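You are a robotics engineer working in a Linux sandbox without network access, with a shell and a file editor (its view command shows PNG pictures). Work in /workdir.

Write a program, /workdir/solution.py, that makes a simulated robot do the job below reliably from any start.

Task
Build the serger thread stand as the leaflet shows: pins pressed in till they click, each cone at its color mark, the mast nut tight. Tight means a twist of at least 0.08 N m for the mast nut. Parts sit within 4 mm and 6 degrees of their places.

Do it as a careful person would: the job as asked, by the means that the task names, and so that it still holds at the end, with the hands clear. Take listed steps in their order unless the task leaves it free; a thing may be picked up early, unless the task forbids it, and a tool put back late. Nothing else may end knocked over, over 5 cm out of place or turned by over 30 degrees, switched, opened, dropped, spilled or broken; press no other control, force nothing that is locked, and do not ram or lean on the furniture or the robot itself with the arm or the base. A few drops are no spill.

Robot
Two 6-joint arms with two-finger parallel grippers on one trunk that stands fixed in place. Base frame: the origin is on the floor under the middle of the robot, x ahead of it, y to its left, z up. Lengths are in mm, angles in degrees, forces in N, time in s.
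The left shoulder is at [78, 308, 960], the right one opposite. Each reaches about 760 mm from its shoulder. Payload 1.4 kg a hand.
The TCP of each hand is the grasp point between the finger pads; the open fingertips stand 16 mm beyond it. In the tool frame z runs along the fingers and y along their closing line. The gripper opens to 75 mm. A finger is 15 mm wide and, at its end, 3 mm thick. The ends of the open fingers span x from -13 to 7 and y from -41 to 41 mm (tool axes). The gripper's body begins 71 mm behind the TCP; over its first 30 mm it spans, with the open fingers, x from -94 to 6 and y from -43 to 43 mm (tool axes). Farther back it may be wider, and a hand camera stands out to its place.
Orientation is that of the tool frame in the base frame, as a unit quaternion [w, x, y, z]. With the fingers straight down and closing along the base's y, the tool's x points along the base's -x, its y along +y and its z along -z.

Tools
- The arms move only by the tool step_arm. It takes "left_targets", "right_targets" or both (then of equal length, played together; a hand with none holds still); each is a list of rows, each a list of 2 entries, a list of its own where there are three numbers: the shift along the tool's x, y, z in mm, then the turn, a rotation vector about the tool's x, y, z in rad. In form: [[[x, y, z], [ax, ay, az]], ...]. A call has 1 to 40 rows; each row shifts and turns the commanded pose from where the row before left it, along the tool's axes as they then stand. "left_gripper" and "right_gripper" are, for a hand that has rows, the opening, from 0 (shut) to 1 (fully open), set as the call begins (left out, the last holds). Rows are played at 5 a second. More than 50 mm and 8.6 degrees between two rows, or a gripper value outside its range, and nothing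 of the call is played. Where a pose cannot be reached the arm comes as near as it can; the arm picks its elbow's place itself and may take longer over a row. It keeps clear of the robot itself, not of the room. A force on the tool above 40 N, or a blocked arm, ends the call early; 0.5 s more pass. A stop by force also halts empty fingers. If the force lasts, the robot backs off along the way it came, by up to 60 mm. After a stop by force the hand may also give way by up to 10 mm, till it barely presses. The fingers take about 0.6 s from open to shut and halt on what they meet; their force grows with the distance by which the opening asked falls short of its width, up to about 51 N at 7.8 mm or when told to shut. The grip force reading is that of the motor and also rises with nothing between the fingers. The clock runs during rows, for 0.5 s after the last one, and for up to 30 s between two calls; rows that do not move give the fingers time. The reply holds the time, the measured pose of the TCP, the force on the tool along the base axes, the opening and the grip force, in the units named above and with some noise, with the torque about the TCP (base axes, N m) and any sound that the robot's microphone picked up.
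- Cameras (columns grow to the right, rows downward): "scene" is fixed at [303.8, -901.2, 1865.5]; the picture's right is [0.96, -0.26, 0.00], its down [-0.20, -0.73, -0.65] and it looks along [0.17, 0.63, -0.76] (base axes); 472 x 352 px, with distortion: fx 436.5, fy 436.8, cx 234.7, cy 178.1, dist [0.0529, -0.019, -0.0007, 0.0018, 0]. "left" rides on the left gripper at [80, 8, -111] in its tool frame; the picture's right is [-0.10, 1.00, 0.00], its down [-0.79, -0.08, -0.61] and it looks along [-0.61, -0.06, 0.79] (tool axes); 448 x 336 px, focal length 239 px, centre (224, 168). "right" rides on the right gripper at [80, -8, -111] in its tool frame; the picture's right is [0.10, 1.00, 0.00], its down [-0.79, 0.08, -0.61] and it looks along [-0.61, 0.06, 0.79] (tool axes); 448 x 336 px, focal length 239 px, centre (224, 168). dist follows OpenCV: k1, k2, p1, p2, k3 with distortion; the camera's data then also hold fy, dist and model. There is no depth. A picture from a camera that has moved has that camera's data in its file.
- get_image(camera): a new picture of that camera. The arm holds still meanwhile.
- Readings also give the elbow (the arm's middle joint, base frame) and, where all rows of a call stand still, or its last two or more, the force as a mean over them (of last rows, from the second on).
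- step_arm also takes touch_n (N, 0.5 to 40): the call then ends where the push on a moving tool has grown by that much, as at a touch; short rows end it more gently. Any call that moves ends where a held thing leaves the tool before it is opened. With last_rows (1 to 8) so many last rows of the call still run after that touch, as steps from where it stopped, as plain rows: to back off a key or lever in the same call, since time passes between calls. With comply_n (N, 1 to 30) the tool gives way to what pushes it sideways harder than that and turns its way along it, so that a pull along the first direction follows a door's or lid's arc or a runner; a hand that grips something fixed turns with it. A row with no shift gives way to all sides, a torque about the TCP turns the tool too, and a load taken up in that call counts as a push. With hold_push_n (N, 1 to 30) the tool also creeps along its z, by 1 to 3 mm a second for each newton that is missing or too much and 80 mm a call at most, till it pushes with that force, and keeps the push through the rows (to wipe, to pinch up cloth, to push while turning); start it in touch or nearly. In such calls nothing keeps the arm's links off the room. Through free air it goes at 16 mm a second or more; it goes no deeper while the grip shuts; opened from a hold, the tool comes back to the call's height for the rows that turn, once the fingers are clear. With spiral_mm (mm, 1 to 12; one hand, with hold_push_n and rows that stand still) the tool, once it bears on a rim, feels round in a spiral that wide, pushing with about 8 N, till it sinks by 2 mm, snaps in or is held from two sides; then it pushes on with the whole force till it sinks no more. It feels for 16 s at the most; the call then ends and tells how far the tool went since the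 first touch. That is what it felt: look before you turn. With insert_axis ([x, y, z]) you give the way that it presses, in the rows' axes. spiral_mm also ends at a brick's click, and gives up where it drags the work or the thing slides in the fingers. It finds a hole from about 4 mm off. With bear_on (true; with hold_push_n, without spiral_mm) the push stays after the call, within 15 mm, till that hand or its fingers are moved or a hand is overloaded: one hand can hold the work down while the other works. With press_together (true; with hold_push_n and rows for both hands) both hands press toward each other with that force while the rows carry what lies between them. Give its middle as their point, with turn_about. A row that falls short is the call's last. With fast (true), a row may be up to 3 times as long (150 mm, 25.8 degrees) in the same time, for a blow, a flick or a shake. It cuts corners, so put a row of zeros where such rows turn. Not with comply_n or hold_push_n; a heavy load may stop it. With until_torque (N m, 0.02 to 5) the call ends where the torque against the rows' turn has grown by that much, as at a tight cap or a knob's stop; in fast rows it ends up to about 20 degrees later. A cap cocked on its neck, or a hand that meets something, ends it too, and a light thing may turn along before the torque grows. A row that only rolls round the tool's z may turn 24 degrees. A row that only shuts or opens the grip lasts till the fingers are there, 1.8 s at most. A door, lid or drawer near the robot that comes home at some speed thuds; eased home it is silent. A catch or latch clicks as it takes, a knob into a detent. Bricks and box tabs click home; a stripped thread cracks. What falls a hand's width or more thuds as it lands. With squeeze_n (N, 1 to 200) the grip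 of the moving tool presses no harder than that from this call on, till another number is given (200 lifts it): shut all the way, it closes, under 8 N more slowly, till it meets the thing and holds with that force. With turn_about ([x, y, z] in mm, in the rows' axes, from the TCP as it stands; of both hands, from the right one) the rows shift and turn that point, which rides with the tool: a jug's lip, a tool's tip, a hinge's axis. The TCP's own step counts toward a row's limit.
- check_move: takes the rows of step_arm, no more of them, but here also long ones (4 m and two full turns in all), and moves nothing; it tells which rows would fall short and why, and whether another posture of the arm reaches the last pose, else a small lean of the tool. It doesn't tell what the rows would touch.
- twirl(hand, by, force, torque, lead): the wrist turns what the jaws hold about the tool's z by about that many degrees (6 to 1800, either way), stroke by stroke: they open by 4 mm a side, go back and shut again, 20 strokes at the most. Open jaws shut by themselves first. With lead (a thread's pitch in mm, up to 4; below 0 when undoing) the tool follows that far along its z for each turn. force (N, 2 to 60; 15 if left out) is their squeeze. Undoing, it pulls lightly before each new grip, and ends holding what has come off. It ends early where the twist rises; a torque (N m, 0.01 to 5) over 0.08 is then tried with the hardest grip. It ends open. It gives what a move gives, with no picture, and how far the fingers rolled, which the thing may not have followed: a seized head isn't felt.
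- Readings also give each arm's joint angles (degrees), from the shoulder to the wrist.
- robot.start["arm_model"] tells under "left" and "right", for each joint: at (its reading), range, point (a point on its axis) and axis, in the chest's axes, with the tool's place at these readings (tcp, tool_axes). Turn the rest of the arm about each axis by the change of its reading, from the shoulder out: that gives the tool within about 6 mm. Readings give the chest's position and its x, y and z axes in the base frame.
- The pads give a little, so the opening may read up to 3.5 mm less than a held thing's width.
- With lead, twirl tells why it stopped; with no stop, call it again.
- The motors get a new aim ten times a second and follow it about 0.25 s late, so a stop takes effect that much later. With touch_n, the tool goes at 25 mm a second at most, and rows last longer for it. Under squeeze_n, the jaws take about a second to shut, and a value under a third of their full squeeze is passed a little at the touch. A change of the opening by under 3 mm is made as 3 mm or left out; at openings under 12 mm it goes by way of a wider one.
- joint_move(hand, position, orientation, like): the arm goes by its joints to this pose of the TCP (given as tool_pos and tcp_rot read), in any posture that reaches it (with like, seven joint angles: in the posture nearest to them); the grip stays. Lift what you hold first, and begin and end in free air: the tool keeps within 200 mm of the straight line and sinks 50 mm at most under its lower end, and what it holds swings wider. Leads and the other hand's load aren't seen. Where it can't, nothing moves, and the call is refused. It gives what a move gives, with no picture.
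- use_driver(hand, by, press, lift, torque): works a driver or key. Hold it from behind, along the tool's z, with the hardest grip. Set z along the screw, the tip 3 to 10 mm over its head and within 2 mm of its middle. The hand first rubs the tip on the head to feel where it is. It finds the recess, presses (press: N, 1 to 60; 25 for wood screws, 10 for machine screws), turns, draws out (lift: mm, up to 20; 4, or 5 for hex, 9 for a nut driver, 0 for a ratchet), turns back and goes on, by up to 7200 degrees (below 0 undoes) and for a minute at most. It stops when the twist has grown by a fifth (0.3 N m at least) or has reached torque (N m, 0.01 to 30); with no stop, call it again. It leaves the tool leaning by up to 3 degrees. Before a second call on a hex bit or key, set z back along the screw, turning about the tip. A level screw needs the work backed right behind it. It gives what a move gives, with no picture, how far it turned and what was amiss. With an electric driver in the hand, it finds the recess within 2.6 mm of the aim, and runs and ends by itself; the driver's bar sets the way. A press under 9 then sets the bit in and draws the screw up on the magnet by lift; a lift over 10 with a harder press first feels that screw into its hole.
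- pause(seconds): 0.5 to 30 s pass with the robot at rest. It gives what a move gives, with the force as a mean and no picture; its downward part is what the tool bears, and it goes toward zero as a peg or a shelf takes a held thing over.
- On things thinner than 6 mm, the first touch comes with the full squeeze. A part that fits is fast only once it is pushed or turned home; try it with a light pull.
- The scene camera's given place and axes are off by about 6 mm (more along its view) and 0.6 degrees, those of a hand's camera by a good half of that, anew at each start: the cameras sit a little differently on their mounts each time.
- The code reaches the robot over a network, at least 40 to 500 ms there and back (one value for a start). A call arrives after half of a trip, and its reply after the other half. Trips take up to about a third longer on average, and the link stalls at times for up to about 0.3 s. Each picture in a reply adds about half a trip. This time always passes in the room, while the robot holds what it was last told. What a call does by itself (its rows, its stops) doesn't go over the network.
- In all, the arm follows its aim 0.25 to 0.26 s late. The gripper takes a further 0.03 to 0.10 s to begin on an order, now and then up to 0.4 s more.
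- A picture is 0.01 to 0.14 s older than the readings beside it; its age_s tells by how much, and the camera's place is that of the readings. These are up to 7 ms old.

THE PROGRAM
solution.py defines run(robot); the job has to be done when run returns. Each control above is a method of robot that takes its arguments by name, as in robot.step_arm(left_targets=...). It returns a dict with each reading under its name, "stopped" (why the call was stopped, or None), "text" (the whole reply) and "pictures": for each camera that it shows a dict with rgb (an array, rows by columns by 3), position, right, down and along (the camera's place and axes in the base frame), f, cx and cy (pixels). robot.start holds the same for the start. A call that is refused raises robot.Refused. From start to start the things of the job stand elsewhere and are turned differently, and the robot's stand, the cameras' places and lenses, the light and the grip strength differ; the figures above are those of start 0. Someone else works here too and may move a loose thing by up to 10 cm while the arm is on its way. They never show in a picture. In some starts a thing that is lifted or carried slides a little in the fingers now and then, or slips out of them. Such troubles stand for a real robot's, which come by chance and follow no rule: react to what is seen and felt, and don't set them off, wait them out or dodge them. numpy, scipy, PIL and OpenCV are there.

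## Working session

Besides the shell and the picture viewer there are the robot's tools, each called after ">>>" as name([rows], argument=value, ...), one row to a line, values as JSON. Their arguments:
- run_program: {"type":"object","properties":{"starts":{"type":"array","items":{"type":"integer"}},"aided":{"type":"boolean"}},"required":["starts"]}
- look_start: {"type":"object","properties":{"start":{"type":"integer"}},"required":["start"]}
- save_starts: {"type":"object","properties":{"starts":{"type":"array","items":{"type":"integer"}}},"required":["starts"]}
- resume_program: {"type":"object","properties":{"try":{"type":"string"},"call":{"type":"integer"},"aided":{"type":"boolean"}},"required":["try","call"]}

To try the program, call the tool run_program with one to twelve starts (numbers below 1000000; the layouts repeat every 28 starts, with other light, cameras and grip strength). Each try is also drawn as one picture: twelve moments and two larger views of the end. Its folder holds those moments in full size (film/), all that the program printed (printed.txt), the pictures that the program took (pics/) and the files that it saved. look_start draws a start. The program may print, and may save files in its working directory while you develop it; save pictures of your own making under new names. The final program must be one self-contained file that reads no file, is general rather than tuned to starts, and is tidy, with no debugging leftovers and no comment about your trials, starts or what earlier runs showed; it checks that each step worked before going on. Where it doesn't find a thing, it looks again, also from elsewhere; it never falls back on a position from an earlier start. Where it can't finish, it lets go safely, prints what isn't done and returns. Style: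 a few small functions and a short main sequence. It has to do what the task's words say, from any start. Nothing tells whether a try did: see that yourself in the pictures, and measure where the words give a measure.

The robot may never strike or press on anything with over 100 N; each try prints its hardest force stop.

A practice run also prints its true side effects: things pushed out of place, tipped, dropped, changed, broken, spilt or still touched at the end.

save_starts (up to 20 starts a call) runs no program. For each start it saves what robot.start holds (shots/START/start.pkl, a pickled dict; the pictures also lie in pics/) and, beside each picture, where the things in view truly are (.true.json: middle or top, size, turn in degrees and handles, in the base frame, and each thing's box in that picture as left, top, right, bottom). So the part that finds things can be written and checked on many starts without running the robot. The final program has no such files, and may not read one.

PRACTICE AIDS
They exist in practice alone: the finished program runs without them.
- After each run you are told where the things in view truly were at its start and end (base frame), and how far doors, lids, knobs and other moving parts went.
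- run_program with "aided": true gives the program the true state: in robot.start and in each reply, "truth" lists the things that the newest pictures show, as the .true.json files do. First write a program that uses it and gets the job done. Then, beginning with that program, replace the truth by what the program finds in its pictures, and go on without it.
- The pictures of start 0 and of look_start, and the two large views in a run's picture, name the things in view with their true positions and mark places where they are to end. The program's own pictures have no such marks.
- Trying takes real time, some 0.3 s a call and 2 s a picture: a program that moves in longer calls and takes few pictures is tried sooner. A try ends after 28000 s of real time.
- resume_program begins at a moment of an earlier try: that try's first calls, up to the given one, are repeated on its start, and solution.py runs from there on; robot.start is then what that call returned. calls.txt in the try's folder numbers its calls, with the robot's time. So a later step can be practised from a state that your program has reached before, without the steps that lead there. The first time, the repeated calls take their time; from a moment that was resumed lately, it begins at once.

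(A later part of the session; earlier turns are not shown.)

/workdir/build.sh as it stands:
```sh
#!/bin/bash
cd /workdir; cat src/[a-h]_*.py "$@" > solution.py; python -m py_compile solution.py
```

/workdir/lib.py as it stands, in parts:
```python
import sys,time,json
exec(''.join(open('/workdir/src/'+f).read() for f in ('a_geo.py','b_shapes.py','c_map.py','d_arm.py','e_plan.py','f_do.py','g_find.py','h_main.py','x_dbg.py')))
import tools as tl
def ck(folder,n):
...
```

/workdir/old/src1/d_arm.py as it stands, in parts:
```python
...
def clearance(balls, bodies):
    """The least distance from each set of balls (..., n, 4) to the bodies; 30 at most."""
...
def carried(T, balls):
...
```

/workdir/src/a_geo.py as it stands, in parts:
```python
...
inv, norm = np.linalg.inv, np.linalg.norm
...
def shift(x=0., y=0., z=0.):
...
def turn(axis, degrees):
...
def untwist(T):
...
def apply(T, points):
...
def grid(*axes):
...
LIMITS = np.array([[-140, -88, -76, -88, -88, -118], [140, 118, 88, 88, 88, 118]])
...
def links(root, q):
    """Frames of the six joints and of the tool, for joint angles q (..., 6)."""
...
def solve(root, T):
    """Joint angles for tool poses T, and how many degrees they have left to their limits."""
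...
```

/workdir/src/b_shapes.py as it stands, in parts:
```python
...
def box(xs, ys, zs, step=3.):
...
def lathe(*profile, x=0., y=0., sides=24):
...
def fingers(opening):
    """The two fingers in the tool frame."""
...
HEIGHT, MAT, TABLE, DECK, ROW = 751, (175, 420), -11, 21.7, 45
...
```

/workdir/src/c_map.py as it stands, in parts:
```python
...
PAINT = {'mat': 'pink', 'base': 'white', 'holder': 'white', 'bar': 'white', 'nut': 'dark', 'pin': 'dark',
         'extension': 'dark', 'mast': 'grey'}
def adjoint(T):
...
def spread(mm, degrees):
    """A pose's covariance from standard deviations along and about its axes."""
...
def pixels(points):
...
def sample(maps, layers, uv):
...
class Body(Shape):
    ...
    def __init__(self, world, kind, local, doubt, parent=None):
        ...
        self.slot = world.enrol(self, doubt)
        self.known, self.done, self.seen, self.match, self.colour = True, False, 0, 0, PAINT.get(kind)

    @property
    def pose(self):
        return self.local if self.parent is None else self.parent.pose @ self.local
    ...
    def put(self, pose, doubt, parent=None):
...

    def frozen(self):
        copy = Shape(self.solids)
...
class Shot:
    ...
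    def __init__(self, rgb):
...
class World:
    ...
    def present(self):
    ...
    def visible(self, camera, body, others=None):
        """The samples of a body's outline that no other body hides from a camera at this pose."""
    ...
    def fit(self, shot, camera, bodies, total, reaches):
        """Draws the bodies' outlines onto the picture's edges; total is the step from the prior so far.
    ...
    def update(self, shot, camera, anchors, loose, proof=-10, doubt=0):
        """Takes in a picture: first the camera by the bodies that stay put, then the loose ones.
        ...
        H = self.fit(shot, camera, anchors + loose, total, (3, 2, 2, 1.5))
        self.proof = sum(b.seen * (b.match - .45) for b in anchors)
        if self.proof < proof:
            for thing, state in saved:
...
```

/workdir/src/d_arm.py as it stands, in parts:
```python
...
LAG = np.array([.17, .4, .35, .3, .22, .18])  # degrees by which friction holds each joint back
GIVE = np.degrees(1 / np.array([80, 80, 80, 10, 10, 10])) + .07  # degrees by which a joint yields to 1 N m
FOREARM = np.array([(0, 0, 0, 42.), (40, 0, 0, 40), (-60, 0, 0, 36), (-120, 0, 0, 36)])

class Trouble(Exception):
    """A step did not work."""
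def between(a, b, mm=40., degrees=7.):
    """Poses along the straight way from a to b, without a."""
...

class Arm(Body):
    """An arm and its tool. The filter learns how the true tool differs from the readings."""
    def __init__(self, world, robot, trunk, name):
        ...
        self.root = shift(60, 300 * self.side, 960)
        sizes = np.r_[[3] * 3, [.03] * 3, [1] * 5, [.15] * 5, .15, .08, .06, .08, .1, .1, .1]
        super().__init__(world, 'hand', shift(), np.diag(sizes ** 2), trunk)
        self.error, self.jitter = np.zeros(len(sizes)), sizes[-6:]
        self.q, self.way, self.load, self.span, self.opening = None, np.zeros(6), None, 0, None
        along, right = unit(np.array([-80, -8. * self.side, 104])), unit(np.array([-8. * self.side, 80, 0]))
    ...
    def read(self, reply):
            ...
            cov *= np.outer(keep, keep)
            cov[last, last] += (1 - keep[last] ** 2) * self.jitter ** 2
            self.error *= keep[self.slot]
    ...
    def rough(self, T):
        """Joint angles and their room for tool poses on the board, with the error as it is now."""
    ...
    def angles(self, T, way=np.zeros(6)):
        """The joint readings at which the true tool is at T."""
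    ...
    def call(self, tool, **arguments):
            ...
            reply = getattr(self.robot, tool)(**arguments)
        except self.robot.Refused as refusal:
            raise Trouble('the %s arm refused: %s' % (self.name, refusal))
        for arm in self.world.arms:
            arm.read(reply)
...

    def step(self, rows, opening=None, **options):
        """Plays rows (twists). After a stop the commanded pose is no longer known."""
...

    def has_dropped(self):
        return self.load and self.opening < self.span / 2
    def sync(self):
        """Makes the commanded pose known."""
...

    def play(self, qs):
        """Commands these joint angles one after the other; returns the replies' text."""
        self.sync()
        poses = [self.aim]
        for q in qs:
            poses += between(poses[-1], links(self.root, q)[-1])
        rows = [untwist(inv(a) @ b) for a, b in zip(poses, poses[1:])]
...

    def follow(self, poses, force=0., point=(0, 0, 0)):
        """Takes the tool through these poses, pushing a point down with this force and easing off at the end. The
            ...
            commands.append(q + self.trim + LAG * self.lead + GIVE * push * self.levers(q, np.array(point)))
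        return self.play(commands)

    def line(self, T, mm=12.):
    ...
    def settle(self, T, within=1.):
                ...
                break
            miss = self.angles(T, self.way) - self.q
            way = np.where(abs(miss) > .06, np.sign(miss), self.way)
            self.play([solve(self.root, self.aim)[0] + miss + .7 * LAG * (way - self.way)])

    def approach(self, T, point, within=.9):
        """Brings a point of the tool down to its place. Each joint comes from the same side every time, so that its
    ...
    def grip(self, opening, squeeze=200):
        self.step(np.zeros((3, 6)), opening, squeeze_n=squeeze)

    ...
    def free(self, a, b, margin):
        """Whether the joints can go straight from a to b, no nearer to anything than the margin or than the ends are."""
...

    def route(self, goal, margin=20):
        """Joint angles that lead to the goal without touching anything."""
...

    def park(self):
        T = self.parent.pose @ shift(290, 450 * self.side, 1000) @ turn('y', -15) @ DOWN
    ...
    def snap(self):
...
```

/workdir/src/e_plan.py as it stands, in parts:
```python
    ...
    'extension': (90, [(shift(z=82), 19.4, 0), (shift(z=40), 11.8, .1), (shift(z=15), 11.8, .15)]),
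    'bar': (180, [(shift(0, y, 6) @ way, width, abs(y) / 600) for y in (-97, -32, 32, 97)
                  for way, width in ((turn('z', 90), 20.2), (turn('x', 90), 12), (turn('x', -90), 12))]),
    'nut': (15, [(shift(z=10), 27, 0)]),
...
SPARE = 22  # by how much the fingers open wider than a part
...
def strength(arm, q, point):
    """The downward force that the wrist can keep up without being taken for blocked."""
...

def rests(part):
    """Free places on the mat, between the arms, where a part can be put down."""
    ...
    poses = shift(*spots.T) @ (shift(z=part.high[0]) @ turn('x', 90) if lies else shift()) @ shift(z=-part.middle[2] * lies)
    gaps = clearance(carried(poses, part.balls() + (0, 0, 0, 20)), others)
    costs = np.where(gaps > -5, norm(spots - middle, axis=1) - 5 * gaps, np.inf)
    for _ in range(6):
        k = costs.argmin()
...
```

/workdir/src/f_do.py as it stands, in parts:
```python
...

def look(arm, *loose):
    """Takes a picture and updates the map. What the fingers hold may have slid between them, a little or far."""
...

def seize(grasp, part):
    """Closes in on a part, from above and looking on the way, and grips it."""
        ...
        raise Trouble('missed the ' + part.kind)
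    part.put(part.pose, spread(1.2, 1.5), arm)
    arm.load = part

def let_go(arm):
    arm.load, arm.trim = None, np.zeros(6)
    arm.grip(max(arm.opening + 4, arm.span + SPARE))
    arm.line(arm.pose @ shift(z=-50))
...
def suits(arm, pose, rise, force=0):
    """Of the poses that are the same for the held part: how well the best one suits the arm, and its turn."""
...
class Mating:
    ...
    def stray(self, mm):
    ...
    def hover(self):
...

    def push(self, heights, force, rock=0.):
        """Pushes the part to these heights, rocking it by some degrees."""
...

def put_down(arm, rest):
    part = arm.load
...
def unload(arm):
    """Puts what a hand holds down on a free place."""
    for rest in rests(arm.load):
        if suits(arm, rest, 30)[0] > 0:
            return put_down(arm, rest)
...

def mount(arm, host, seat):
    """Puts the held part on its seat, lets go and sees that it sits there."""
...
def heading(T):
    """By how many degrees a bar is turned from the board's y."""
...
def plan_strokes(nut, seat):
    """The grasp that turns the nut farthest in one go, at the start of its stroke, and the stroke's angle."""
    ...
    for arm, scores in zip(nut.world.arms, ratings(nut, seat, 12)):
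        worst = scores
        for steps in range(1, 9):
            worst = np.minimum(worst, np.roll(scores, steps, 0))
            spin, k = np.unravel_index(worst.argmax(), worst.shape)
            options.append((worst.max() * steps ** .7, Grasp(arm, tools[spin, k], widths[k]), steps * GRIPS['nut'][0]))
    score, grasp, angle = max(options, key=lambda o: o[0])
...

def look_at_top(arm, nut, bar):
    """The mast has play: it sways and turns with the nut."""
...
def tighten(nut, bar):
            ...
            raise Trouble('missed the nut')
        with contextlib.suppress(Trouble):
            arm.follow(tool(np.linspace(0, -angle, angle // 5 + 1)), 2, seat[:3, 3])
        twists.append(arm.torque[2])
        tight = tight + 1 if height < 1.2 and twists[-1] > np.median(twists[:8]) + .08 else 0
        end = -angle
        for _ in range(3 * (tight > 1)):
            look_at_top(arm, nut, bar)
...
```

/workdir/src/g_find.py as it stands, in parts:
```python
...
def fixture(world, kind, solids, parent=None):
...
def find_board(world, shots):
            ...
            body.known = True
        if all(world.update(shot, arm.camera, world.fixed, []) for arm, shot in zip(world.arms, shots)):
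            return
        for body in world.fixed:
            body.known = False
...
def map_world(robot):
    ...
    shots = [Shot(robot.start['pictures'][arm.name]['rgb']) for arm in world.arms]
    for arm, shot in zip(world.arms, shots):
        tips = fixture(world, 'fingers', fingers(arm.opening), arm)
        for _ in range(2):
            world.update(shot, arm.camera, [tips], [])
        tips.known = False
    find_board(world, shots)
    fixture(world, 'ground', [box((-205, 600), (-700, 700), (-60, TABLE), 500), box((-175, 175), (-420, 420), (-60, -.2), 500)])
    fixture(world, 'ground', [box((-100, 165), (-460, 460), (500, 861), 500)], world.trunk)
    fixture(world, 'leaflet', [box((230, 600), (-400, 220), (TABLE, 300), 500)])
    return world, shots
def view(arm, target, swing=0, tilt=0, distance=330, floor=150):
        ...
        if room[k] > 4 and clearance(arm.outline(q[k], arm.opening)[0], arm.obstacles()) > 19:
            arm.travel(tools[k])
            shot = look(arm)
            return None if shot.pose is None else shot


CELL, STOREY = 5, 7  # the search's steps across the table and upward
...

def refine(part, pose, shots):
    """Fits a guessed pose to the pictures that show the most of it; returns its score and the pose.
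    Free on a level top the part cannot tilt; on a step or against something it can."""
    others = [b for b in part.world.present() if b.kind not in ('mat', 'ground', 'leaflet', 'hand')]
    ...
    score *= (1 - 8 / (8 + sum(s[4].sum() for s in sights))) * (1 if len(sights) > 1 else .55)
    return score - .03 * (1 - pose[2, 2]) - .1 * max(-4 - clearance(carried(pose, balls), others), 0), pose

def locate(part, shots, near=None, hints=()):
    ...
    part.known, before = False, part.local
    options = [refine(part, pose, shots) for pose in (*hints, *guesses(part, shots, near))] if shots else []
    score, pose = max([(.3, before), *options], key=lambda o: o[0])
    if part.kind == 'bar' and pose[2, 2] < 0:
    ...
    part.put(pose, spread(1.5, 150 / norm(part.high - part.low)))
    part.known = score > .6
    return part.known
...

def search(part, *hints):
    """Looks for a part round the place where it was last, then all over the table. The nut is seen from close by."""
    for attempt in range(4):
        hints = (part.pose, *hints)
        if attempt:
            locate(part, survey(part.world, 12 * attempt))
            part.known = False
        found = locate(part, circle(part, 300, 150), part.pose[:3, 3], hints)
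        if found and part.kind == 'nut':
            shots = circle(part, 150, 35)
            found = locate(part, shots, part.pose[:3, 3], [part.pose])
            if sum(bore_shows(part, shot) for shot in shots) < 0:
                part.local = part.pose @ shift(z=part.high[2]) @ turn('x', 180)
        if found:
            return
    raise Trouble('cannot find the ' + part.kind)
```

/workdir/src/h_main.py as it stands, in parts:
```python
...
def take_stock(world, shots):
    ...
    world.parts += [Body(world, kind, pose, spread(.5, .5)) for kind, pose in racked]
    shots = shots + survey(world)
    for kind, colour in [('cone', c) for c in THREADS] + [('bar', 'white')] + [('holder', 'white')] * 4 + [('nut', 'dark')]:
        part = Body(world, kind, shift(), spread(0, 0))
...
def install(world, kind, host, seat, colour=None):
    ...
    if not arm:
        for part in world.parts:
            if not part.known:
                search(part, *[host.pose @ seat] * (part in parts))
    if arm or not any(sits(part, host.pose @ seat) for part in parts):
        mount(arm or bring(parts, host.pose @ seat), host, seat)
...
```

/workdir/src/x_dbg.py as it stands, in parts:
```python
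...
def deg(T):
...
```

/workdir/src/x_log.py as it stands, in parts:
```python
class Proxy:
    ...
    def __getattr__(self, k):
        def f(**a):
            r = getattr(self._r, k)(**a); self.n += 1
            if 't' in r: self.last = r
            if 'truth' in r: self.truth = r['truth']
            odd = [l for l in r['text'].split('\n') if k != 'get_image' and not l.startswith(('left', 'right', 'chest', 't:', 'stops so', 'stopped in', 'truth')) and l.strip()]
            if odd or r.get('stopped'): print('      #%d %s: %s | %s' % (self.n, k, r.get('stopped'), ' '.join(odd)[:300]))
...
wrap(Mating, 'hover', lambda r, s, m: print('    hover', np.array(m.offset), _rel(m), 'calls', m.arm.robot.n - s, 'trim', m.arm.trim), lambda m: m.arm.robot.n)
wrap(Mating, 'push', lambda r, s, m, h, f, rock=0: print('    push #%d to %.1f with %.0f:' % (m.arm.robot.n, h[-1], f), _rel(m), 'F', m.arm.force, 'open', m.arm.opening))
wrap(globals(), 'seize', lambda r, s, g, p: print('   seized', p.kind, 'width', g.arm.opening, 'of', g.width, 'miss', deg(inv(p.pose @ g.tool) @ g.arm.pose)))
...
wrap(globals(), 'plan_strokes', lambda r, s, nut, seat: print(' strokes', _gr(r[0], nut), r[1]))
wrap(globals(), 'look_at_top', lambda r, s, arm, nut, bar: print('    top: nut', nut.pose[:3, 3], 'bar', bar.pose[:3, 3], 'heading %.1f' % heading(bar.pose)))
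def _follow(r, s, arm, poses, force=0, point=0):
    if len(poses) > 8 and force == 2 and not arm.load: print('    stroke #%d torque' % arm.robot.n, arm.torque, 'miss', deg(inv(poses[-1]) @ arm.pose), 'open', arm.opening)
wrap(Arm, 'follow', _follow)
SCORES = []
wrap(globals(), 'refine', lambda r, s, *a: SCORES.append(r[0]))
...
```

```bash
cd /workdir && cat > sub.py <<'E'
def sub(f, a, b, n=1):
    s = open('/workdir/src/' + f).read()
    assert s.count(a) >= 1, (f, a)
    assert n != 1 or s.count(a) == 1, (f, a, s.count(a))
    open('/workdir/src/' + f, 'w').write(s.replace(a, b))
def cut(f, start, end, new):
    """replace from start up to (not including) end"""
    s = open('/workdir/src/' + f).read()
    assert s.count(start) == 1, (f, start, s.count(start))
    i = s.index(start); j = s.index(end, i) if end else len(s)
    open('/workdir/src/' + f, 'w').write(s[:i] + new + s[j:])
E
python - <<'E'
from sub import *
sub('c_map.py', '''        self.proof = sum(b.seen * (b.match - .45) for b in anchors)
        if self.proof < proof:''', '''        if sum(b.seen * (b.match - .45) for b in anchors) < proof:''')
sub('c_map.py', "self.known, self.done, self.seen, self.match, self.colour = True, False, 0, 0, PAINT.get(kind)",
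 "self.known, self.steady, self.done, self.colour = True, False, False, PAINT.get(kind)\n        self.seen = self.match = 0")
sub('c_map.py', '''    def frozen(self):''', '''    def loosen(self, doubt):
        self.world.cov[self.slot, self.slot] += doubt

    def frozen(self):''')

# arms
sub('d_arm.py', '''class Arm(Body):''', '''def as_rows(poses):
    steps = [untwist(inv(a) @ b) for a, b in zip(poses, poses[1:])]
    return [[step[:3].tolist(), step[3:].tolist()] for step in steps]


class Arm(Body):''')
sub('d_arm.py', '''        sizes = np.r_[[3] * 3, [.03] * 3, [1] * 5, [.15] * 5, .15, .08, .06, .08, .1, .1, .1]
        super().__init__(world, 'hand', shift(), np.diag(sizes ** 2), trunk)
        self.error, self.jitter = np.zeros(len(sizes)), sizes[-6:]
''', '''        super().__init__(world, 'hand', shift(), np.diag(ERRORS ** 2), trunk)
        self.error, self.located = 0 * ERRORS, False
''')
sub('d_arm.py', "* self.jitter ** 2", "* ERRORS[-6:] ** 2")
sub('d_arm.py', "FOREARM = ", "ERRORS = np.r_[[3] * 3, [.03] * 3, [1] * 5, [.15] * 5, .15, .08, .06, .08, .1, .1, .1]  # the sizes in error_model\nFOREARM = ")
cut('d_arm.py', "    def step(self, rows", "    def has_dropped", '''    def step(self, rows, **options):
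        """Plays rows. After a stop, or a row that falls short, the commanded pose is no longer known."""
        reply = self.call('step_arm', **{self.name + '_targets': rows}, **options)
        if reply['stopped'] or self.has_dropped():
            self.aim = None
            raise Trouble('the %s arm was stopped: %s' % (self.name, reply['stopped'] or 'its hand is empty'))
        if 'short' in reply['text']:
            self.aim = None
        return reply['text']

''')
cut('d_arm.py', "    def play(self, qs):", "    def follow", '''    def play(self, qs, **options):
        """Commands these joint angles one after the other; returns the replies' text."""
        self.sync()
        poses = [self.aim]
        for q in qs:
            poses += between(poses[-1], links(self.root, q)[-1])
        rows, self.aim = as_rows(poses), poses[-1]
        return ' '.join(self.step(rows[k:k + 40], **options) for k in range(0, len(rows), 40))

''')
sub('d_arm.py', "def follow(self, poses, force=0., point=(0, 0, 0)):", "def follow(self, poses, force=0., point=(0, 0, 0), **options):")
sub('d_arm.py', "return self.play(commands)", "return self.play(commands, **options)")
sub('d_arm.py', '''                break
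            miss = self.angles(T, self.way) - self.q
''', '''                break
            self.sync()
            miss = self.angles(T, self.way) - self.q
''')
sub('d_arm.py', "self.step(np.zeros((3, 6)), opening, squeeze_n=squeeze)", "self.step(as_rows([shift()] * 4), squeeze_n=squeeze, **{self.name + '_gripper': min(float(opening) / 75, 1)})")
cut('d_arm.py', "    def route(self, goal", "    def park", '''    def routes(self, goal, margin=30):
        """Lists of joint angles that lead to the goal without touching anything."""
        if self.free(self.q, goal, margin):
            yield [self.q, goal]
        random, ends = self.world.random, links(self.root, np.array([self.q, goal]))[-1]
        for attempt in range(300):
            size = 30 + attempt
            lifted = shift(*(random.normal(size=(3, 2)) * size * .4 + [[-.3 * size], [0], [size]])) @ ends
            vias = (solve(self.root, lifted)[0] + random.normal(size=(2, 6)) * size * .08).clip(LIMITS[0] + 6, LIMITS[1] - 6)
            vias[:, 2] = vias[:, 2].clip(-55, 80)
            for stops in [self.q, vias.mean(0), goal], [self.q, *vias, goal]:
                if all(self.free(a, b, margin * (1 - attempt / 500)) for a, b in zip(stops, stops[1:])):
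                    yield stops

    def travel(self, T):
        """Goes to a pose, resting at each corner, by a route that the robot itself finds in reach."""
        self.sync()
        for stops in itertools.islice(self.routes(self.angles(T)), 6):
            legs = [np.linspace(a, b, int(abs(b - a).max() / 4.5) + 2) for a, b in zip(stops, stops[1:])]
            qs = np.vstack([leg[np.r_[1:len(leg), -1, -1]] for leg in legs])[:-2]
            qs[-1] += LAG * (stops[-1] - stops[-2]).clip(-1, 1)
            samples = links(self.root, qs[::-1 - len(qs) // 40][::-1])[-1]
            if 'short' not in self.robot.check_move(**{self.name + '_targets': as_rows([self.aim, *samples])})['text']:
                return self.play(qs)
        raise Trouble('no free way for the %s arm' % self.name)

''')
sub('d_arm.py', '''    @property
    def other''', '''    def take_in(self, shot, loose=()):
        """Fits a picture to the map. The first time, or if it does not fit, the arm's error is sought afresh."""
        world, loose = self.world, list(loose)
        anchors = [b for b in world.fixed + world.parts if b.known and b not in loose]
        doubt = np.zeros_like(world.cov)
        doubt[self.slot, self.slot] = np.diag(ERRORS ** 2) * self.located
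        tries = [(-10, 0)] * self.located + [(60, doubt)] * 2
        self.located |= any(world.update(shot, self.camera, anchors, loose, *terms) for terms in tries)

    @property
    def other''')

# plans
cut('e_plan.py', "def rests(part):", "    gaps = clearance(carried(poses", '''def rests(part, lying=False):
    """Free places on the mat, between the arms, where a part can be put down."""
    world, lying = part.world, lying or part.kind in ('pin', 'mast', 'extension')
    middle = world.trunk.pose[:2, 3] + (400, 0)
    others = [b for b in world.present() if b is not part and b.kind not in ('mat', 'ground', 'hand')]
    spots = grid(np.arange(-140, 141, 10), np.arange(-380, 381, 20))
    poses = shift(*spots.T) @ turn('z', 90 * (lying and part.kind != 'bar')) @ postures(part.kind)[lying][0][0]
''')
sub('e_plan.py', "for way, width in ((turn('z', 90), 20.2)", "for way, width in ((turn('z', 90), 20.2)")
sub('e_plan.py', "width, abs(y) / 600) for y", "width, abs(y) / 600 + (width < 20) / 8) for y")

# handling
cut('f_do.py', "def look(arm, *loose):", "def seize", '''def slide(part, anyhow):
    """How a held part may have moved: downward between the pads and about their closing line, or anyhow."""
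    down = np.r_[part.parent.pose[2, :3] * (1, 0, 1), 0, 0, 0]
    doubt = spread((6, .5, 6), (1, 7, 1)) if anyhow else spread(.1, (.1, 1.5, .1)) + np.outer(down, down) * 1.5 ** 2
    A = adjoint(inv(part.local))
    return A @ doubt @ A.T


def look(arm, *loose):
    """Takes a picture and updates the map, with these parts and the held ones free to have moved."""
    world, shot = arm.world, arm.snap()
    held = [a.load for a in world.arms if a.load]
    for part in set(loose) & set(world.parts) - set(held):
        part.loosen(spread(.3, .4))
    for anyhow in False, True:
        for part in held:
            part.loosen(slide(part, anyhow))
        arm.take_in(shot, dict.fromkeys([*held, *loose]))
        if not any(part.seen > 15 and part.match < .45 for part in held):
            break
    return shot


def colour_shown(part, shot):
    """The share of a part's outline along which the picture has the part's colour."""
    points, normals, weights, layers = part.world.visible(shot.pose, part)
    return weights @ sample(shot.colours, layers, pixels(apply(inv(shot.pose) @ part.pose, points)) - 3 * normals) / weights.sum()


def watch(arm, part, *loose):
    """Looks at a part and its neighbours. Those that are no longer where they were are taken off the map."""
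    shot = look(arm, *loose, part)
    if shot.pose is None:
        raise Trouble('cannot make out the scene round the ' + part.kind)
    near = [p for p in arm.world.parts if p.known and not p.parent and norm((p.pose - part.pose)[:3, 3]) < 170]
    moved = [p for p in near if p.seen > 15 and p.match < .3
             and (p is part or not (p.done or p.steady) and colour_shown(p, shot) < .35)]
    for p in moved:
        p.known = False
    if moved:
        raise Trouble('the %s has moved' % moved[0].kind)


''')
sub('f_do.py', "part.put(part.pose, spread(1.2, 1.5), arm)", "part.put(part.pose, spread(.9, 1.5), arm)")
cut('f_do.py', "    def push(self, heights", "def put_down", '''    def mouth(self):
        return (self.host.pose @ self.seat)[:3, 3] + (0, 0, self.fit.rim)

    def inspect(self, both):
        """Looks at the part and its host. The other hand's camera adds what the own one can hardly tell: depth."""
        look(self.arm, self.host)
        if both:
            view(self.arm.other, self.mouth(), 0, 45, 250, self.mouth()[2] + 20)
            self.arm.other.park()

    def push(self, heights, force, rock=0., yaw=1.):
        """Pushes the part to these heights, rocking and turning it by some degrees."""
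        a = np.arange(len(heights)) * np.pi / 3
        leans = np.c_[np.cos(a), np.sin(a), yaw * self.fit.yaw * np.sin(a * .75)] * rock
        leans[-1] = 0
        force = min(force, strength(self.arm, self.arm.rough(self.tool(0))[0], self.mouth()))
        return self.arm.follow([self.tool(h, lean) for h, lean in zip(heights, leans)], force, self.mouth())

    def engage(self):
        """Feels for the hole at the spot that the cameras give, then around it."""
        rim, sink = self.fit.rim, self.fit.sink
        self.arm.travel(self.tool(rim + 25))
        look(self.arm, self.host)
        self.arm.line(self.tool(rim + 12))
        for k in range(24):
            self.stray(min(.25 * k, 1.8))
            if k % 3 == 0:
                self.hover()
                self.inspect(k % 6 == (0 if self.part.kind in ('bar', 'nut') else 3))
            self.hover()
            self.push(rim + np.array([2, 0, -2]), 0)
            self.push(np.linspace(rim - 2, rim - sink - 4, 10), self.fit.probe, .7)
            if self.height() < rim - sink:
                return
        raise Trouble('the %s does not go on' % self.part.kind)

    def lower(self):
        """Slides the part down, easing it off and aside where it catches, and presses until it clicks or is home."""
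        catches = 0
        while (before := self.height()) > 8.5 and catches < 24:
            self.push(np.linspace(before, max(before - 18, 0), 9), self.fit.probe, .5, 1 + catches % 4)
            if self.height() > before - 2:
                catches += 1
                self.stray(1.2)
                self.push([self.height() + 3] * 5, 0)
                if catches % 4 == 0:
                    self.inspect(True)
                self.push(self.height() - np.array([2, 4]), 0)
        for force in np.r_[np.arange(10, self.fit.press, 5), [self.fit.press] * 3]:
            text = self.push([max(self.height() - 4, 0)] * 14, force, 1.2)
            if 'snap' in text or self.part.kind != 'pin' and self.height() < 2.5:
                return
        if self.part.kind == 'pin' or self.height() > 7:
            raise Trouble('the %s does not go home' % self.part.kind)


''')
cut('f_do.py', "    for rest in rests(arm.load):", "        if suits(arm, rest", "    for rest in itertools.chain(rests(arm.load), rests(arm.load, True)):\n")
sub('f_do.py', '''def mount(arm, host, seat):''', '''def swayed(world):
    """The mast and what it carries, loosened: they have play."""
    stack = [p for p in world.parts if p.done and p.kind in ('mast', 'extension', 'bar')]
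    for part in stack:
        sway = .2 + part.pose[2, 3] / 130
        part.loosen(spread((sway, sway, .2), (.6, .6, 2.5)))
    return stack


def mount(arm, host, seat):''')
sub('f_do.py', '''    let_go(arm)
    watch(arm, part)
    if not sits''', '''    let_go(arm)
    watch(arm, part, *swayed(arm.world))
    if not sits''')
sub('f_do.py', "options.append((worst.max() * steps ** .7,", "options.append((worst.max() * steps ** .7,")
sub('f_do.py', "        worst = scores\n", "        worst = scores = scores * (.6 - tools[..., 2, 2].clip(-.6, 1))\n")
cut('f_do.py', "def look_at_top", None, '''def look_at_top(arm, nut):
    nut.loosen(spread((1.5, 1.5, 1), .5))
    look(arm, *swayed(arm.world), nut)


def stroke(arm, poses, axis, limit):
    """Turns the gripped nut through these poses; returns the twist that it takes at the end."""
    with contextlib.suppress(Trouble):
        arm.follow(poses, 2, axis, until_torque=limit)
    return arm.torque[2] + np.cross(arm.pose[:3, 3] - axis, arm.force)[2] / 1000


def tighten(nut, bar):
    """Screws the nut down in strokes until its twist has risen twice, and sets the bar straight again."""
    seat = shift(*bar.pose[:3, 3]) @ shift(z=bar.high[2])
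    (arm, grasp, _), angle = plan_strokes(nut, seat)
    arm.other.park()
    arm.span = 27
    arm.grip(27 + SPARE)
    arm.travel(seat @ shift(z=12) @ grasp @ shift(z=-45))
    look_at_top(arm, nut)
    arm.line(seat @ shift(z=14) @ grasp)
    twists, tight = [], 0
    for k in range(int(11 * 360 / angle)):
        height = np.clip(nut.pose[2, 3] - seat[2, 3], 0, 7)
        tool = lambda degrees, rise=0: seat @ turn('z', degrees) @ shift(z=height + rise) @ grasp
        turned = lambda: np.degrees(untwist(arm.pose @ inv(tool(0)))[5])
        arm.approach(tool(0), inv(grasp)[:3, 3], 1.5)
        arm.grip(0, 30)
        if arm.opening < 22:
            nut.known = False
            raise Trouble('missed the nut')
        twists.append(stroke(arm, tool(np.linspace(0, -angle, angle // 5 + 1)), seat[:3, 3], .2 if height < 2.5 else 1))
        tight = tight + 1 if height < 2.5 and twists[-1] > np.median(twists[:8]) + .09 else 0
        end = turned()
        for _ in range(3 * (tight > 2)):
            look_at_top(arm, nut)
            end += np.clip(-1.5 - heading(bar.pose), 0, 8)
            arm.follow([tool(end)] * 2)
        arm.grip(27 + SPARE)
        arm.follow(tool(np.linspace(end, 0, angle // 6), 9))
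        if k % 2 == 0 or tight > 2:
            look_at_top(arm, nut)
        if tight > 2 and abs(heading(bar.pose) + 1.5) < 3:
            arm.trim = np.zeros(6)
            arm.line(arm.pose @ shift(z=-50))
            return
    raise Trouble('the nut does not get tight')
''')

# finding
sub('g_find.py', '''        if all(world.update(shot, arm.camera, world.fixed, []) for arm, shot in zip(world.arms, shots)):
            return
''', '''        for arm, shot in zip(world.arms, shots):
            arm.take_in(shot)
        if any(arm.located for arm in world.arms):
            return [shot for shot in shots if shot.pose is not None]
''')
sub('g_find.py', '''    for arm, shot in zip(world.arms, shots):
        tips = fixture(world, 'fingers', fingers(arm.opening), arm)
        for _ in range(2):
            world.update(shot, arm.camera, [tips], [])
        tips.known = False
    find_board(world, shots)
''', '''    for arm, shot in zip(world.arms, shots):
        tips = fixture(world, 'fingers', fingers(arm.opening), arm)
        for _ in range(2):
            world.update(shot, arm.camera, [tips], [])
        tips.known, shot.pose = False, None
    shots = find_board(world, shots)
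''')
sub('g_find.py', '''    fixture(world, 'ground', [box((-100, 165), (-460, 460), (500, 861), 500)], world.trunk)
''', '''    shoulders = [lathe((55, 861), (55, 1010), x=60, y=y, sides=8) for y in (-300, 300)]
    fixture(world, 'ground', [box((-100, 165), (-460, 460), (500, 861), 500), *shoulders], world.trunk)
''')
sub('g_find.py', '''> 19:
            arm.travel(tools[k])
            shot = look(arm)
            return None if shot.pose is None else shot
''', '''> 29:
            with contextlib.suppress(Trouble):
                arm.travel(tools[k])
                shot = look(arm)
                return None if shot.pose is None else shot
''')
sub('g_find.py', "def refine(part, pose, shots):", "def refine(part, pose, shots, nested):")
sub('g_find.py', "    Free on a level top the part cannot tilt; on a step or against something it can.", "    Free on a level top the part cannot tilt; on a step or against something it can. Unless nested, it overlaps nothing.")
sub('g_find.py', "    return score - .03 * (1 - pose[2, 2]) - .1 * max(-4 - clearance(carried(pose, balls), others), 0), pose",
 "    overlap = 0 if nested else max(-4 - clearance(carried(pose, balls), others), 0)\n    return score - .03 * (1 - pose[2, 2]) - .1 * overlap, pose")
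sub('g_find.py', '''    options = [refine(part, pose, shots) for pose in (*hints, *guesses(part, shots, near))] if shots else []
''', '''    options = [refine(part, pose, shots, k < len(hints))
               for k, pose in enumerate((*hints, *guesses(part, shots, near)) if shots else ())]
''')
sub('g_find.py', "part.known = score > .6", "part.known = score > (.72 if part.kind == 'nut' else .6)")
cut('g_find.py', "def search(part", None, '''def search(part, *hints):
    """Looks for a part round the place where it was last, then all over the table. The nut is seen from close by."""
    hints = (part.pose, *hints)
    for attempt in range(4):
        if attempt:
            locate(part, survey(part.world, 12 * attempt))
            part.known = False
        found = locate(part, circle(part, 300, 150), part.pose[:3, 3], hints)
        if found and part.kind == 'nut':
            shots = circle(part, 150, 35)
            found = locate(part, shots, part.pose[:3, 3], [part.pose])
            if sum(bore_shows(part, shot) for shot in shots) < 0:
                part.local = part.pose @ shift(z=part.high[2]) @ turn('x', 180)
        if found:
            part.steady = norm((part.pose - hints[0])[:3, 3]) < 5
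            return
    raise Trouble('cannot find the ' + part.kind)
''')
sub('h_main.py', '''    shots = shots + survey(world)
''', '''    for part in world.parts:
        part.steady = True
    shots = shots + survey(world)
''')
sub('h_main.py', "for _ in range(6):", "for _ in range(8):")
sub('x_log.py', "lambda r, s, arm, nut, bar: print('    top: nut', nut.pose[:3, 3], 'bar', bar.pose[:3, 3], 'heading %.1f' % heading(bar.pose)))",
 "lambda r, s, arm, nut: [print('    top: nut', nut.pose[:3, 3], 'bar', bar.pose[:3, 3], 'heading %.1f' % heading(bar.pose)) for bar in arm.world.parts if bar.kind == 'bar'])")
cut('x_log.py', "def _follow", "SCORES = []", '''wrap(globals(), 'stroke', lambda r, s, arm, poses, axis, limit: print('    stroke #%d torque' % arm.robot.n, arm.torque, 'twist %.2f' % r, 'miss', deg(inv(poses[-1]) @ arm.pose), 'open', arm.opening))
wrap(globals(), 'colour_shown', lambda r, s, p, shot: print('    colour', p.kind, '%.2f e%.1f' % (r, terr(p))))
wrap(World, 'update', lambda r, s, w, shot, cam, anchors, loose, proof=0, doubt=0: proof > 0 and print('   afresh', r))
''')
sub('x_log.py', "lambda r, s, m, h, f, rock=0:", "lambda r, s, m, h, f, *a:")
sub('x_dbg.py', "if k != 'get_image' and not l.startswith(('left', 'right', 'chest', 't:', 'stops so', 'stopped in', 'truth')) and l.strip()]",
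 "if k != 'get_image' and ('short' in l or not l.startswith(('left', 'right', 'chest', 't:', 'stops so', 'stopped in', 'truth', 'every row'))) and l.strip()]")
sub('x_dbg.py', "r = getattr(self._r, k)(**a); self.n += 1", "r = getattr(self._r, k)(**a); self.n += 1")
E
grep -n "swayed\|sits(" src/*.py; tail -3 runs/026_start0/calls.txt; grep -c . runs/026_start0/calls.txt
```

```text
src/f_do.py:233:def sits(part, goal):
src/f_do.py:238:def swayed(world):
src/f_do.py:254:    watch(arm, part, *swayed(arm.world))
src/f_do.py:255:    if not sits(part, host.pose @ seat):
src/f_do.py:282:    look(arm, *swayed(arm.world), nut)
src/h_main.py:57:    if arm or not any(sits(part, host.pose @ seat) for part in parts):
src/h_main.py:59:    part = next(p for p in parts if sits(p, host.pose @ seat))
123 26.9 s check_move
124 28.8 s step_arm
125 29.9 s step_arm
125Traceback (most recent call last):
  File "<stdin>", line 354, in <module>
  File "/workdir/sub.py", line 3, in sub
    assert s.count(a) >= 1, (f, a)
           ^^^^^^^^^^^^^^^
AssertionError: ('x_dbg.py', "if k != 'get_image' and not l.startswith(('left', 'right', 'chest', 't:', 'stops so', 'stopped in', 'truth')) and l.strip()]")
```

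```bash
cd /workdir && python - <<'E'
from sub import *
sub('x_log.py', "if k != 'get_image' and not l.startswith(('left', 'right', 'chest', 't:', 'stops so', 'stopped in', 'truth')) and l.strip()]",
 "if k != 'get_image' and ('short' in l or not l.startswith(('left', 'right', 'chest', 't:', 'stops so', 'stopped in', 'truth', 'every row'))) and l.strip()]")
sub('f_do.py', "> 8.5 and catches", "> 9.5 and catches")
sub('d_arm.py', '''        except self.robot.Refused as refusal:
''', '''        except self.robot.Refused as refusal:
            self.aim = None
''')
sub('f_do.py', '''    seat = shift(*bar.pose[:3, 3]) @ shift(z=bar.high[2])
    (arm, grasp, _), angle = plan_strokes(nut, seat)
''', '''    top = lambda: shift(*apply(bar.pose, [(0, 0, bar.high[2])])[0])
    (arm, grasp, _), angle = plan_strokes(nut, top())
''')
sub('f_do.py', "arm.travel(seat @ shift(z=12)", "arm.travel(top() @ shift(z=12)")
sub('f_do.py', "arm.line(seat @ shift(z=14)", "arm.line(top() @ shift(z=14)")
sub('f_do.py', '''        height = np.clip(nut.pose[2, 3] - seat[2, 3], 0, 7)
''', '''        seat = top()
        height = np.clip(nut.pose[2, 3] - seat[2, 3], 0, 7)
''')
E
cat > t25.py <<'E'
from lib import *
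w=ck('025_start72',max(int(f[-8:-4]) for f in glob.glob('runs/025_start72/ck*')))
for b in w.bodies: b.steady=False
nut=w.parts[-1]; seat=shift(45,0,213.8); nut.put(seat,spread(1,1))
for x in (415,465,515,565):
    for y in (-70,30,130):
        w.trunk.local=shift(-x,-y,-751)
        g,a=plan_strokes(nut,seat); print(x,y,g.arm.name,g.tool[:3,3].round(),g.tool[:3,2],a)
p=w.parts[0]
for p in w.parts[0],w.parts[4],w.parts[6],w.parts[10],w.parts[11],w.parts[15]:
    print(p.kind,[deg(r).round() for l in (False,True) for r in list(rests(p,l))[:1]])
E
export OMP_NUM_THREADS=1 OPENBLAS_NUM_THREADS=1; python t25.py
```

```text
415 -70 right [-0. -7. 18.] [ 0.    0.67 -0.74] 120
415 30 left [-7. -4. 17.] [ 0.64  0.37 -0.67] 120
415 130 left [-5. -3. 20.] [ 0.43  0.25 -0.87] 105
465 -70 right [-2. -6. 19.] [ 0.15  0.57 -0.81] 90
465 30 left [-7. -2. 18.] [ 0.65  0.17 -0.74] 90
465 130 left [-6. -3. 19.] [ 0.51  0.29 -0.81] 105
515 -70 right [-2. -8. 17.] [ 0.19  0.72 -0.67] 90
515 30 left [-9. -2. 16.] [ 0.78  0.21 -0.59] 75
515 130 left [-7. -4. 17.] [ 0.64  0.37 -0.67] 105
565 -70 right [-4. -8. 16.] [ 0.4   0.7  -0.59] 75
565 30 left [ 0.  0. 10.] [0. 0. 1.] 120
565 130 left [-9. -2. 16.] [ 0.78  0.21 -0.59] 75
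pin [array([-149., -185.,    6.,  -54.,   81.,   69.]), array([-149., -185.,    6.,  -54.,   81.,   69.])]
mast [array([-140., -175.,    9.,  -69.,   69.,   69.]), array([-140., -175.,    9.,  -69.,   69.,   69.])]
cone [array([-140., -140.,    0.,    0.,    0.,    0.]), array([-147., -152.,   28.,  -63.,   82.,   67.])]
bar [array([-140., -140.,    0.,    0.,    0.,    0.]), array([-146., -140.,   10.,    0.,   90.,    0.])]
holder [array([-140., -140.,    0.,    0.,    0.,    0.]), array([-138., -156.,   28.,  -95.,   73.,   58.])]
nut [array([-140., -140.,    0.,    0.,    0.,    0.]), array([-141., -148.,   13.,  -59.,   77.,   70.])]
```

```bash
cd /workdir && python - <<'E'
from sub import *
sub('f_do.py', "scores * (.6 - tools[..., 2, 2].clip(-.6, 1))", "scores * (.6 - tools[..., 2, 2].clip(-.6, .5))")
E
export OMP_NUM_THREADS=1 OPENBLAS_NUM_THREADS=1; python t25.py | sed -n 10,12p
cat > src/x_short.py <<'E'

def build(world, colours):
    mast = persist(install, world, 'mast', world.fixed[2], shift(ROW, 0, 22))
    extension = persist(install, world, 'extension', mast, shift(z=90))
    lengthwise = turn('z', -90 * round(np.degrees(np.arctan2(extension.pose[1, 0], extension.pose[0, 0])) / 90))
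    bar = persist(install, world, 'bar', extension, shift(z=89.8) @ lengthwise)
    world.parts[-1].known = False
    persist(fasten, world, extension, bar)
E
./build.sh src/x_dbg.py src/x_log.py src/x_run.py src/x_short.py
```

```text
565 -70 right [-4. -8. 16.] [ 0.4   0.7  -0.59] 75
565 30 left [-9.  0. 16.] [ 0.81  0.   -0.59] 60
565 130 left [-9. -2. 16.] [ 0.78  0.21 -0.59] 75
```

>>> run_program(starts=[56,72,78], aided=true)

```text
start 56: the program ran to its end; ended at 918 s after 433 calls; force stops 0; side effects: none; picture: runs/028_start56/film.png
truly, at the start (base frame, mm): cone holder middle [580.0, -275.0, 768.0], turned -90.0 degrees; serger cone middle [688.0, 341.0, 803.0], turned -170.0 degrees; cone holder middle [406.0, -315.0, 768.0], turned -63.0 degrees; serger cone middle [575.0, 325.0, 803.0], turned -90.0 degrees; cone holder middle [670.0, -275.0, 768.0], turned -90.0 degrees; serger cone middle [665.0, 233.0, 803.0], turned -90.0 degrees; cone holder middle [671.0, -379.0, 768.0], turned -176.0 degrees; serger cone middle [575.0, 233.0, 803.0], turned -90.0 degrees; steel mast middle [500.0, -260.0, 806.0], turned -90.0 degrees; mast extension middle [500.0, -320.0, 807.0], turned -90.0 degrees; thread guide bar middle [447.0, -44.0, 757.0], turned 79.0 degrees; spool pin middle [495.0, 345.0, 799.0], turned -90.0 degrees; spool pin middle [495.0, 299.0, 799.0], turned -90.0 degrees; spool pin middle [495.0, 253.0, 799.0], turned -90.0 degrees; spool pin middle [495.0, 207.0, 799.0], turned -90.0 degrees; mast nut middle [520.0, -449.0, 754.0], turned 36.0 degrees
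truly, at the end (base frame, mm): cone holder middle [580.0, -275.0, 768.0], turned -90.0 degrees; serger cone middle [688.0, 341.0, 803.0], turned -170.0 degrees; cone holder middle [406.0, -315.0, 768.0], turned -63.0 degrees; serger cone middle [575.0, 325.0, 803.0], turned -90.0 degrees; cone holder middle [670.0, -275.0, 768.0], turned -90.0 degrees; serger cone middle [665.0, 233.0, 803.0], turned -90.0 degrees; cone holder middle [671.0, -379.0, 768.0], turned -176.0 degrees; serger cone middle [575.0, 233.0, 803.0], turned -90.0 degrees; steel mast middle [610.0, -20.0, 828.0], turned -89.0 degrees; mast extension middle [610.0, -20.0, 919.0], turned -88.0 degrees; thread guide bar middle [610.0, -20.0, 959.0], turned 88.0 degrees; spool pin middle [495.0, 345.0, 799.0], turned -90.0 degrees; spool pin middle [495.0, 299.0, 799.0], turned -90.0 degrees; spool pin middle [495.0, 253.0, 799.0], turned -90.0 degrees; spool pin middle [495.0, 207.0, 799.0], turned -90.0 degrees; mast nut middle [610.0, -20.0, 973.0], turned 14.0 degrees

start 72: the program ran to its end; ended at 1881 s after 1147 calls; force stops 0; side effects: none; picture: runs/028_start72/film.png
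truly, at the start (base frame, mm): cone holder middle [580.0, -325.0, 768.0], turned -90.0 degrees; serger cone middle [739.0, 256.0, 803.0], turned 104.0 degrees; cone holder middle [404.0, -403.0, 768.0], turned 35.0 degrees; serger cone middle [575.0, 275.0, 803.0], turned -90.0 degrees; cone holder middle [670.0, -325.0, 768.0], turned -90.0 degrees; serger cone middle [656.0, 221.0, 803.0], turned 95.0 degrees; cone holder middle [710.0, -413.0, 768.0], turned 98.0 degrees; serger cone middle [575.0, 183.0, 803.0], turned -90.0 degrees; steel mast middle [500.0, -310.0, 806.0], turned -90.0 degrees; mast extension middle [500.0, -370.0, 807.0], turned -90.0 degrees; thread guide bar middle [495.0, -70.0, 757.0], turned -89.0 degrees; spool pin middle [495.0, 295.0, 799.0], turned -90.0 degrees; spool pin middle [495.0, 249.0, 799.0], turned -90.0 degrees; spool pin middle [495.0, 203.0, 799.0], turned -90.0 degrees; spool pin middle [495.0, 157.0, 799.0], turned -90.0 degrees; mast nut middle [452.0, -503.0, 753.0], turned -4.0 degrees
truly, at the end (base frame, mm): cone holder middle [580.0, -325.0, 768.0], turned -90.0 degrees; serger cone middle [739.0, 256.0, 803.0], turned 104.0 degrees; cone holder middle [404.0, -403.0, 768.0], turned 35.0 degrees; serger cone middle [575.0, 275.0, 803.0], turned -90.0 degrees; cone holder middle [670.0, -325.0, 768.0], turned -90.0 degrees; serger cone middle [656.0, 221.0, 803.0], turned 95.0 degrees; cone holder middle [710.0, -413.0, 768.0], turned 98.0 degrees; serger cone middle [575.0, 183.0, 803.0], turned -90.0 degrees; steel mast middle [610.0, -70.0, 828.0], turned -90.0 degrees; mast extension middle [610.0, -70.0, 919.0], turned -87.0 degrees; thread guide bar middle [610.0, -70.0, 959.0], turned -91.0 degrees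; spool pin middle [495.0, 295.0, 799.0], turned -90.0 degrees; spool pin middle [495.0, 249.0, 799.0], turned -90.0 degrees; spool pin middle [495.0, 203.0, 799.0], turned -90.0 degrees; spool pin middle [495.0, 157.0, 799.0], turned -90.0 degrees; mast nut middle [610.0, -70.0, 973.0], turned -48.0 degrees

start 78: the program ran to its end; ended at 1118 s after 557 calls; force stops 1, the hardest at 40 N; side effects: none; picture: runs/028_start78/film.png
truly, at the start (base frame, mm): cone holder middle [396.0, -131.0, 768.0], turned 1.0 degrees; serger cone middle [549.0, 356.0, 803.0], turned 11.0 degrees; cone holder middle [486.0, -284.0, 768.0], turned 67.0 degrees; serger cone middle [475.0, 375.0, 803.0], turned -90.0 degrees; cone holder middle [583.0, -223.0, 768.0], turned 176.0 degrees; serger cone middle [721.0, 262.0, 763.0], turned 96.0 degrees; cone holder middle [596.0, -336.0, 768.0], turned 139.0 degrees; serger cone middle [475.0, 283.0, 803.0], turned -90.0 degrees; steel mast middle [400.0, -210.0, 806.0], turned -90.0 degrees; mast extension middle [400.0, -270.0, 807.0], turned -90.0 degrees; thread guide bar middle [312.0, -16.0, 757.0], turned 80.0 degrees; spool pin middle [395.0, 395.0, 799.0], turned -90.0 degrees; spool pin middle [395.0, 349.0, 799.0], turned -90.0 degrees; spool pin middle [395.0, 303.0, 799.0], turned -90.0 degrees; spool pin middle [395.0, 257.0, 799.0], turned -90.0 degrees; mast nut middle [390.0, -408.0, 753.0], turned -2.0 degrees
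truly, at the end (base frame, mm): cone holder middle [396.0, -131.0, 768.0], turned 1.0 degrees; cone holder middle [486.0, -284.0, 768.0], turned 67.0 degrees; cone holder middle [583.0, -223.0, 768.0], turned 175.0 degrees; serger cone middle [721.0, 262.0, 763.0], turned 96.0 degrees; cone holder middle [596.0, -336.0, 768.0], turned 139.0 degrees; serger cone middle [475.0, 283.0, 803.0], turned -90.0 degrees; steel mast middle [510.0, 30.0, 828.0], turned -90.0 degrees; mast extension middle [510.0, 30.0, 919.0], turned -88.0 degrees; thread guide bar middle [510.0, 30.0, 959.0], turned 89.0 degrees; spool pin middle [395.0, 303.0, 799.0], turned -90.0 degrees; spool pin middle [395.0, 257.0, 799.0], turned -90.0 degrees; mast nut middle [510.0, 30.0, 973.0], turned -52.0 degrees
```

```bash
cd /workdir && ls runs | tail -7 && python brief.py 028 | sed -e 's/   */ /g' -e 's/step_arm: stopped in row [0-9]* ([a-z]* hand): //g' | cut -c1-420 | head -120
```

```text
025_start74
025_start78
025_start80
026_start0
028_start56
028_start72
028_start78
== runs/028_start56
 [o] afresh Truex2
 mast 0.91 r w19: o11 4@6 10@3 12@1
 extension 0.90 r w19: o19 4@2 10@1
 bar 0.39 r> w12: o27 o32 2@12x2 8@1
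 nut 0.72 r w27: o48 2@1 3@1
 [o53] strokes right at [-5. -8. 15.] dir [ 0.43 0.75 -0.5 ] w 27 75 (6.5 -0.7) 0.00 (6.2 -7.0) 0.04 0.01 (6.0 -7.9) 0.04 0.02 (5.6 -8.5) 0.07 -0.02 (5.2 -9.0) 0.06 0.08 (4.6 -9.0) 0.02 0.03 (4.2 -9.0) 0.04 0.09 (3.9 -8.5) 0.03 0.01 (3.2 -8.5) 0.01 0.05 (2.9 -9.2) 0.00 0.06 (2.7 -8.9) 0.00 0.07 (2.2 -9.2) 0.06 0.10 (1.7 -6.8) 0.09 0.06 (1.2 -7.5) 0.02x2 (0.8 -8.2) 0.09 0.05 (0.6 -5.0) -0.02 0.32 (-0.0 -1.4) 0.25 0.27
 [o74] The stand is built.
== runs/028_start72
 [o] afresh True
 [o] afresh Falsex2
 [o3] afresh True
 [o7] afresh Falsex2
 [o8] NO FIT
 [o47] Trouble: cannot find the nut
 [o71] afresh Falsex2
 [o72] NO FIT
 [o73] afresh Falsex2
 [o74] NO FIT
 [o74] afresh Falsex2
 [o75] NO FIT
 [o87] Trouble: cannot find the nut
 [o127] Trouble: cannot find the nut
 mast 0.94 r w19: o139 4@9 10@3 12@3 12@1
 [o143] colour nut 0.53 e463.5
 extension 0.91 r w19: o147 4@4 10@-1
 bar 0.35 r> w12: o155 o160 2@13 2@12 2@1 8@1
 [o205] Trouble: cannot find the nut
 nut 0.76 r w27: o253 2@0 3@0
 [o258] strokes right at [-4. -8. 16.] dir [ 0.4 0.7 -0.59] w 27 75 (6.6 -3.6) 0.01 (6.4 -8.4) 0.03 0.12 (6.0 -8.3) 0.02 0.07 (5.7 -8.9) 0.05 0.08 (5.1 -8.7) 0.06 0.09 (4.6 -8.2) 0.02 0.13 (2.8 -8.8) 0.08 0.06 (2.1 -8.5) 0.04 0.12 (3.0 -7.9) 0.05 0.01 (2.8 -8.4) 0.06 0.04 (2.5 -8.4) 0.07 0.08 (2.2 -8.7) 0.05 0.09 (1.5 -8.7) 0.06 0.04 (1.3 -8.4) 0.08 0.04 (0.8 -9.0) 0.05 0.06 (0.4 -8.8) 0.04 0.26 (0.0 -0.2) 0.29 0.20 
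 [o279] The stand is built.
== runs/028_start78
 [o] afresh Truex2
 mast 0.92 r w19: o11 4@21 4@20 4@8 10@6 12@2
 extension 0.90 r w19: o19 4@5 10@1
 bar 0.45 r w20:
 [o26] #120 the force on the tool passed its limit at 40 N (the readings are
 [o26] Trouble: the right arm was stopped: stopped in row 2 (right hand): the force on the tool passed its limit at 4
 bar 0.41 r> w20: o30 o35 2@12 2@11 2@0 8@-0
 nut 0.74 r w27: o75 2@1 3@2
 [o80] strokes left at [-7. -2. 18.] dir [ 0.65 0.17 -0.74] w 27 90 (6.3 -2.0) 0.03 (5.9 -6.2) 0.03 0.01 (5.1 -7.4) 0.01 0.03 (4.8 -6.7) 0.04 0.03 (4.4 -6.5) 0.02 0.04 (3.9 -7.4) 0.02 0.03 (3.4 -7.7) 0.03 0.07 (2.7 -8.2) 0.03 0.01 (2.2 -8.1) -0.02 -0.01 (1.9 -8.2) 0.05 0.02 (1.3 -9.0) 0.02 0.05 (0.9 -8.7) -0.01 0.06 (0.5 -8.0) 0.04 0.07 (-0.3 -7.9) 0.16 0.14 (-0.3 -0.2) 0.13 (0.1 -0.7) (0.2 -11.6) (0.0 -4.7) (0.0 -1.
 [o99] The stand is built.
```

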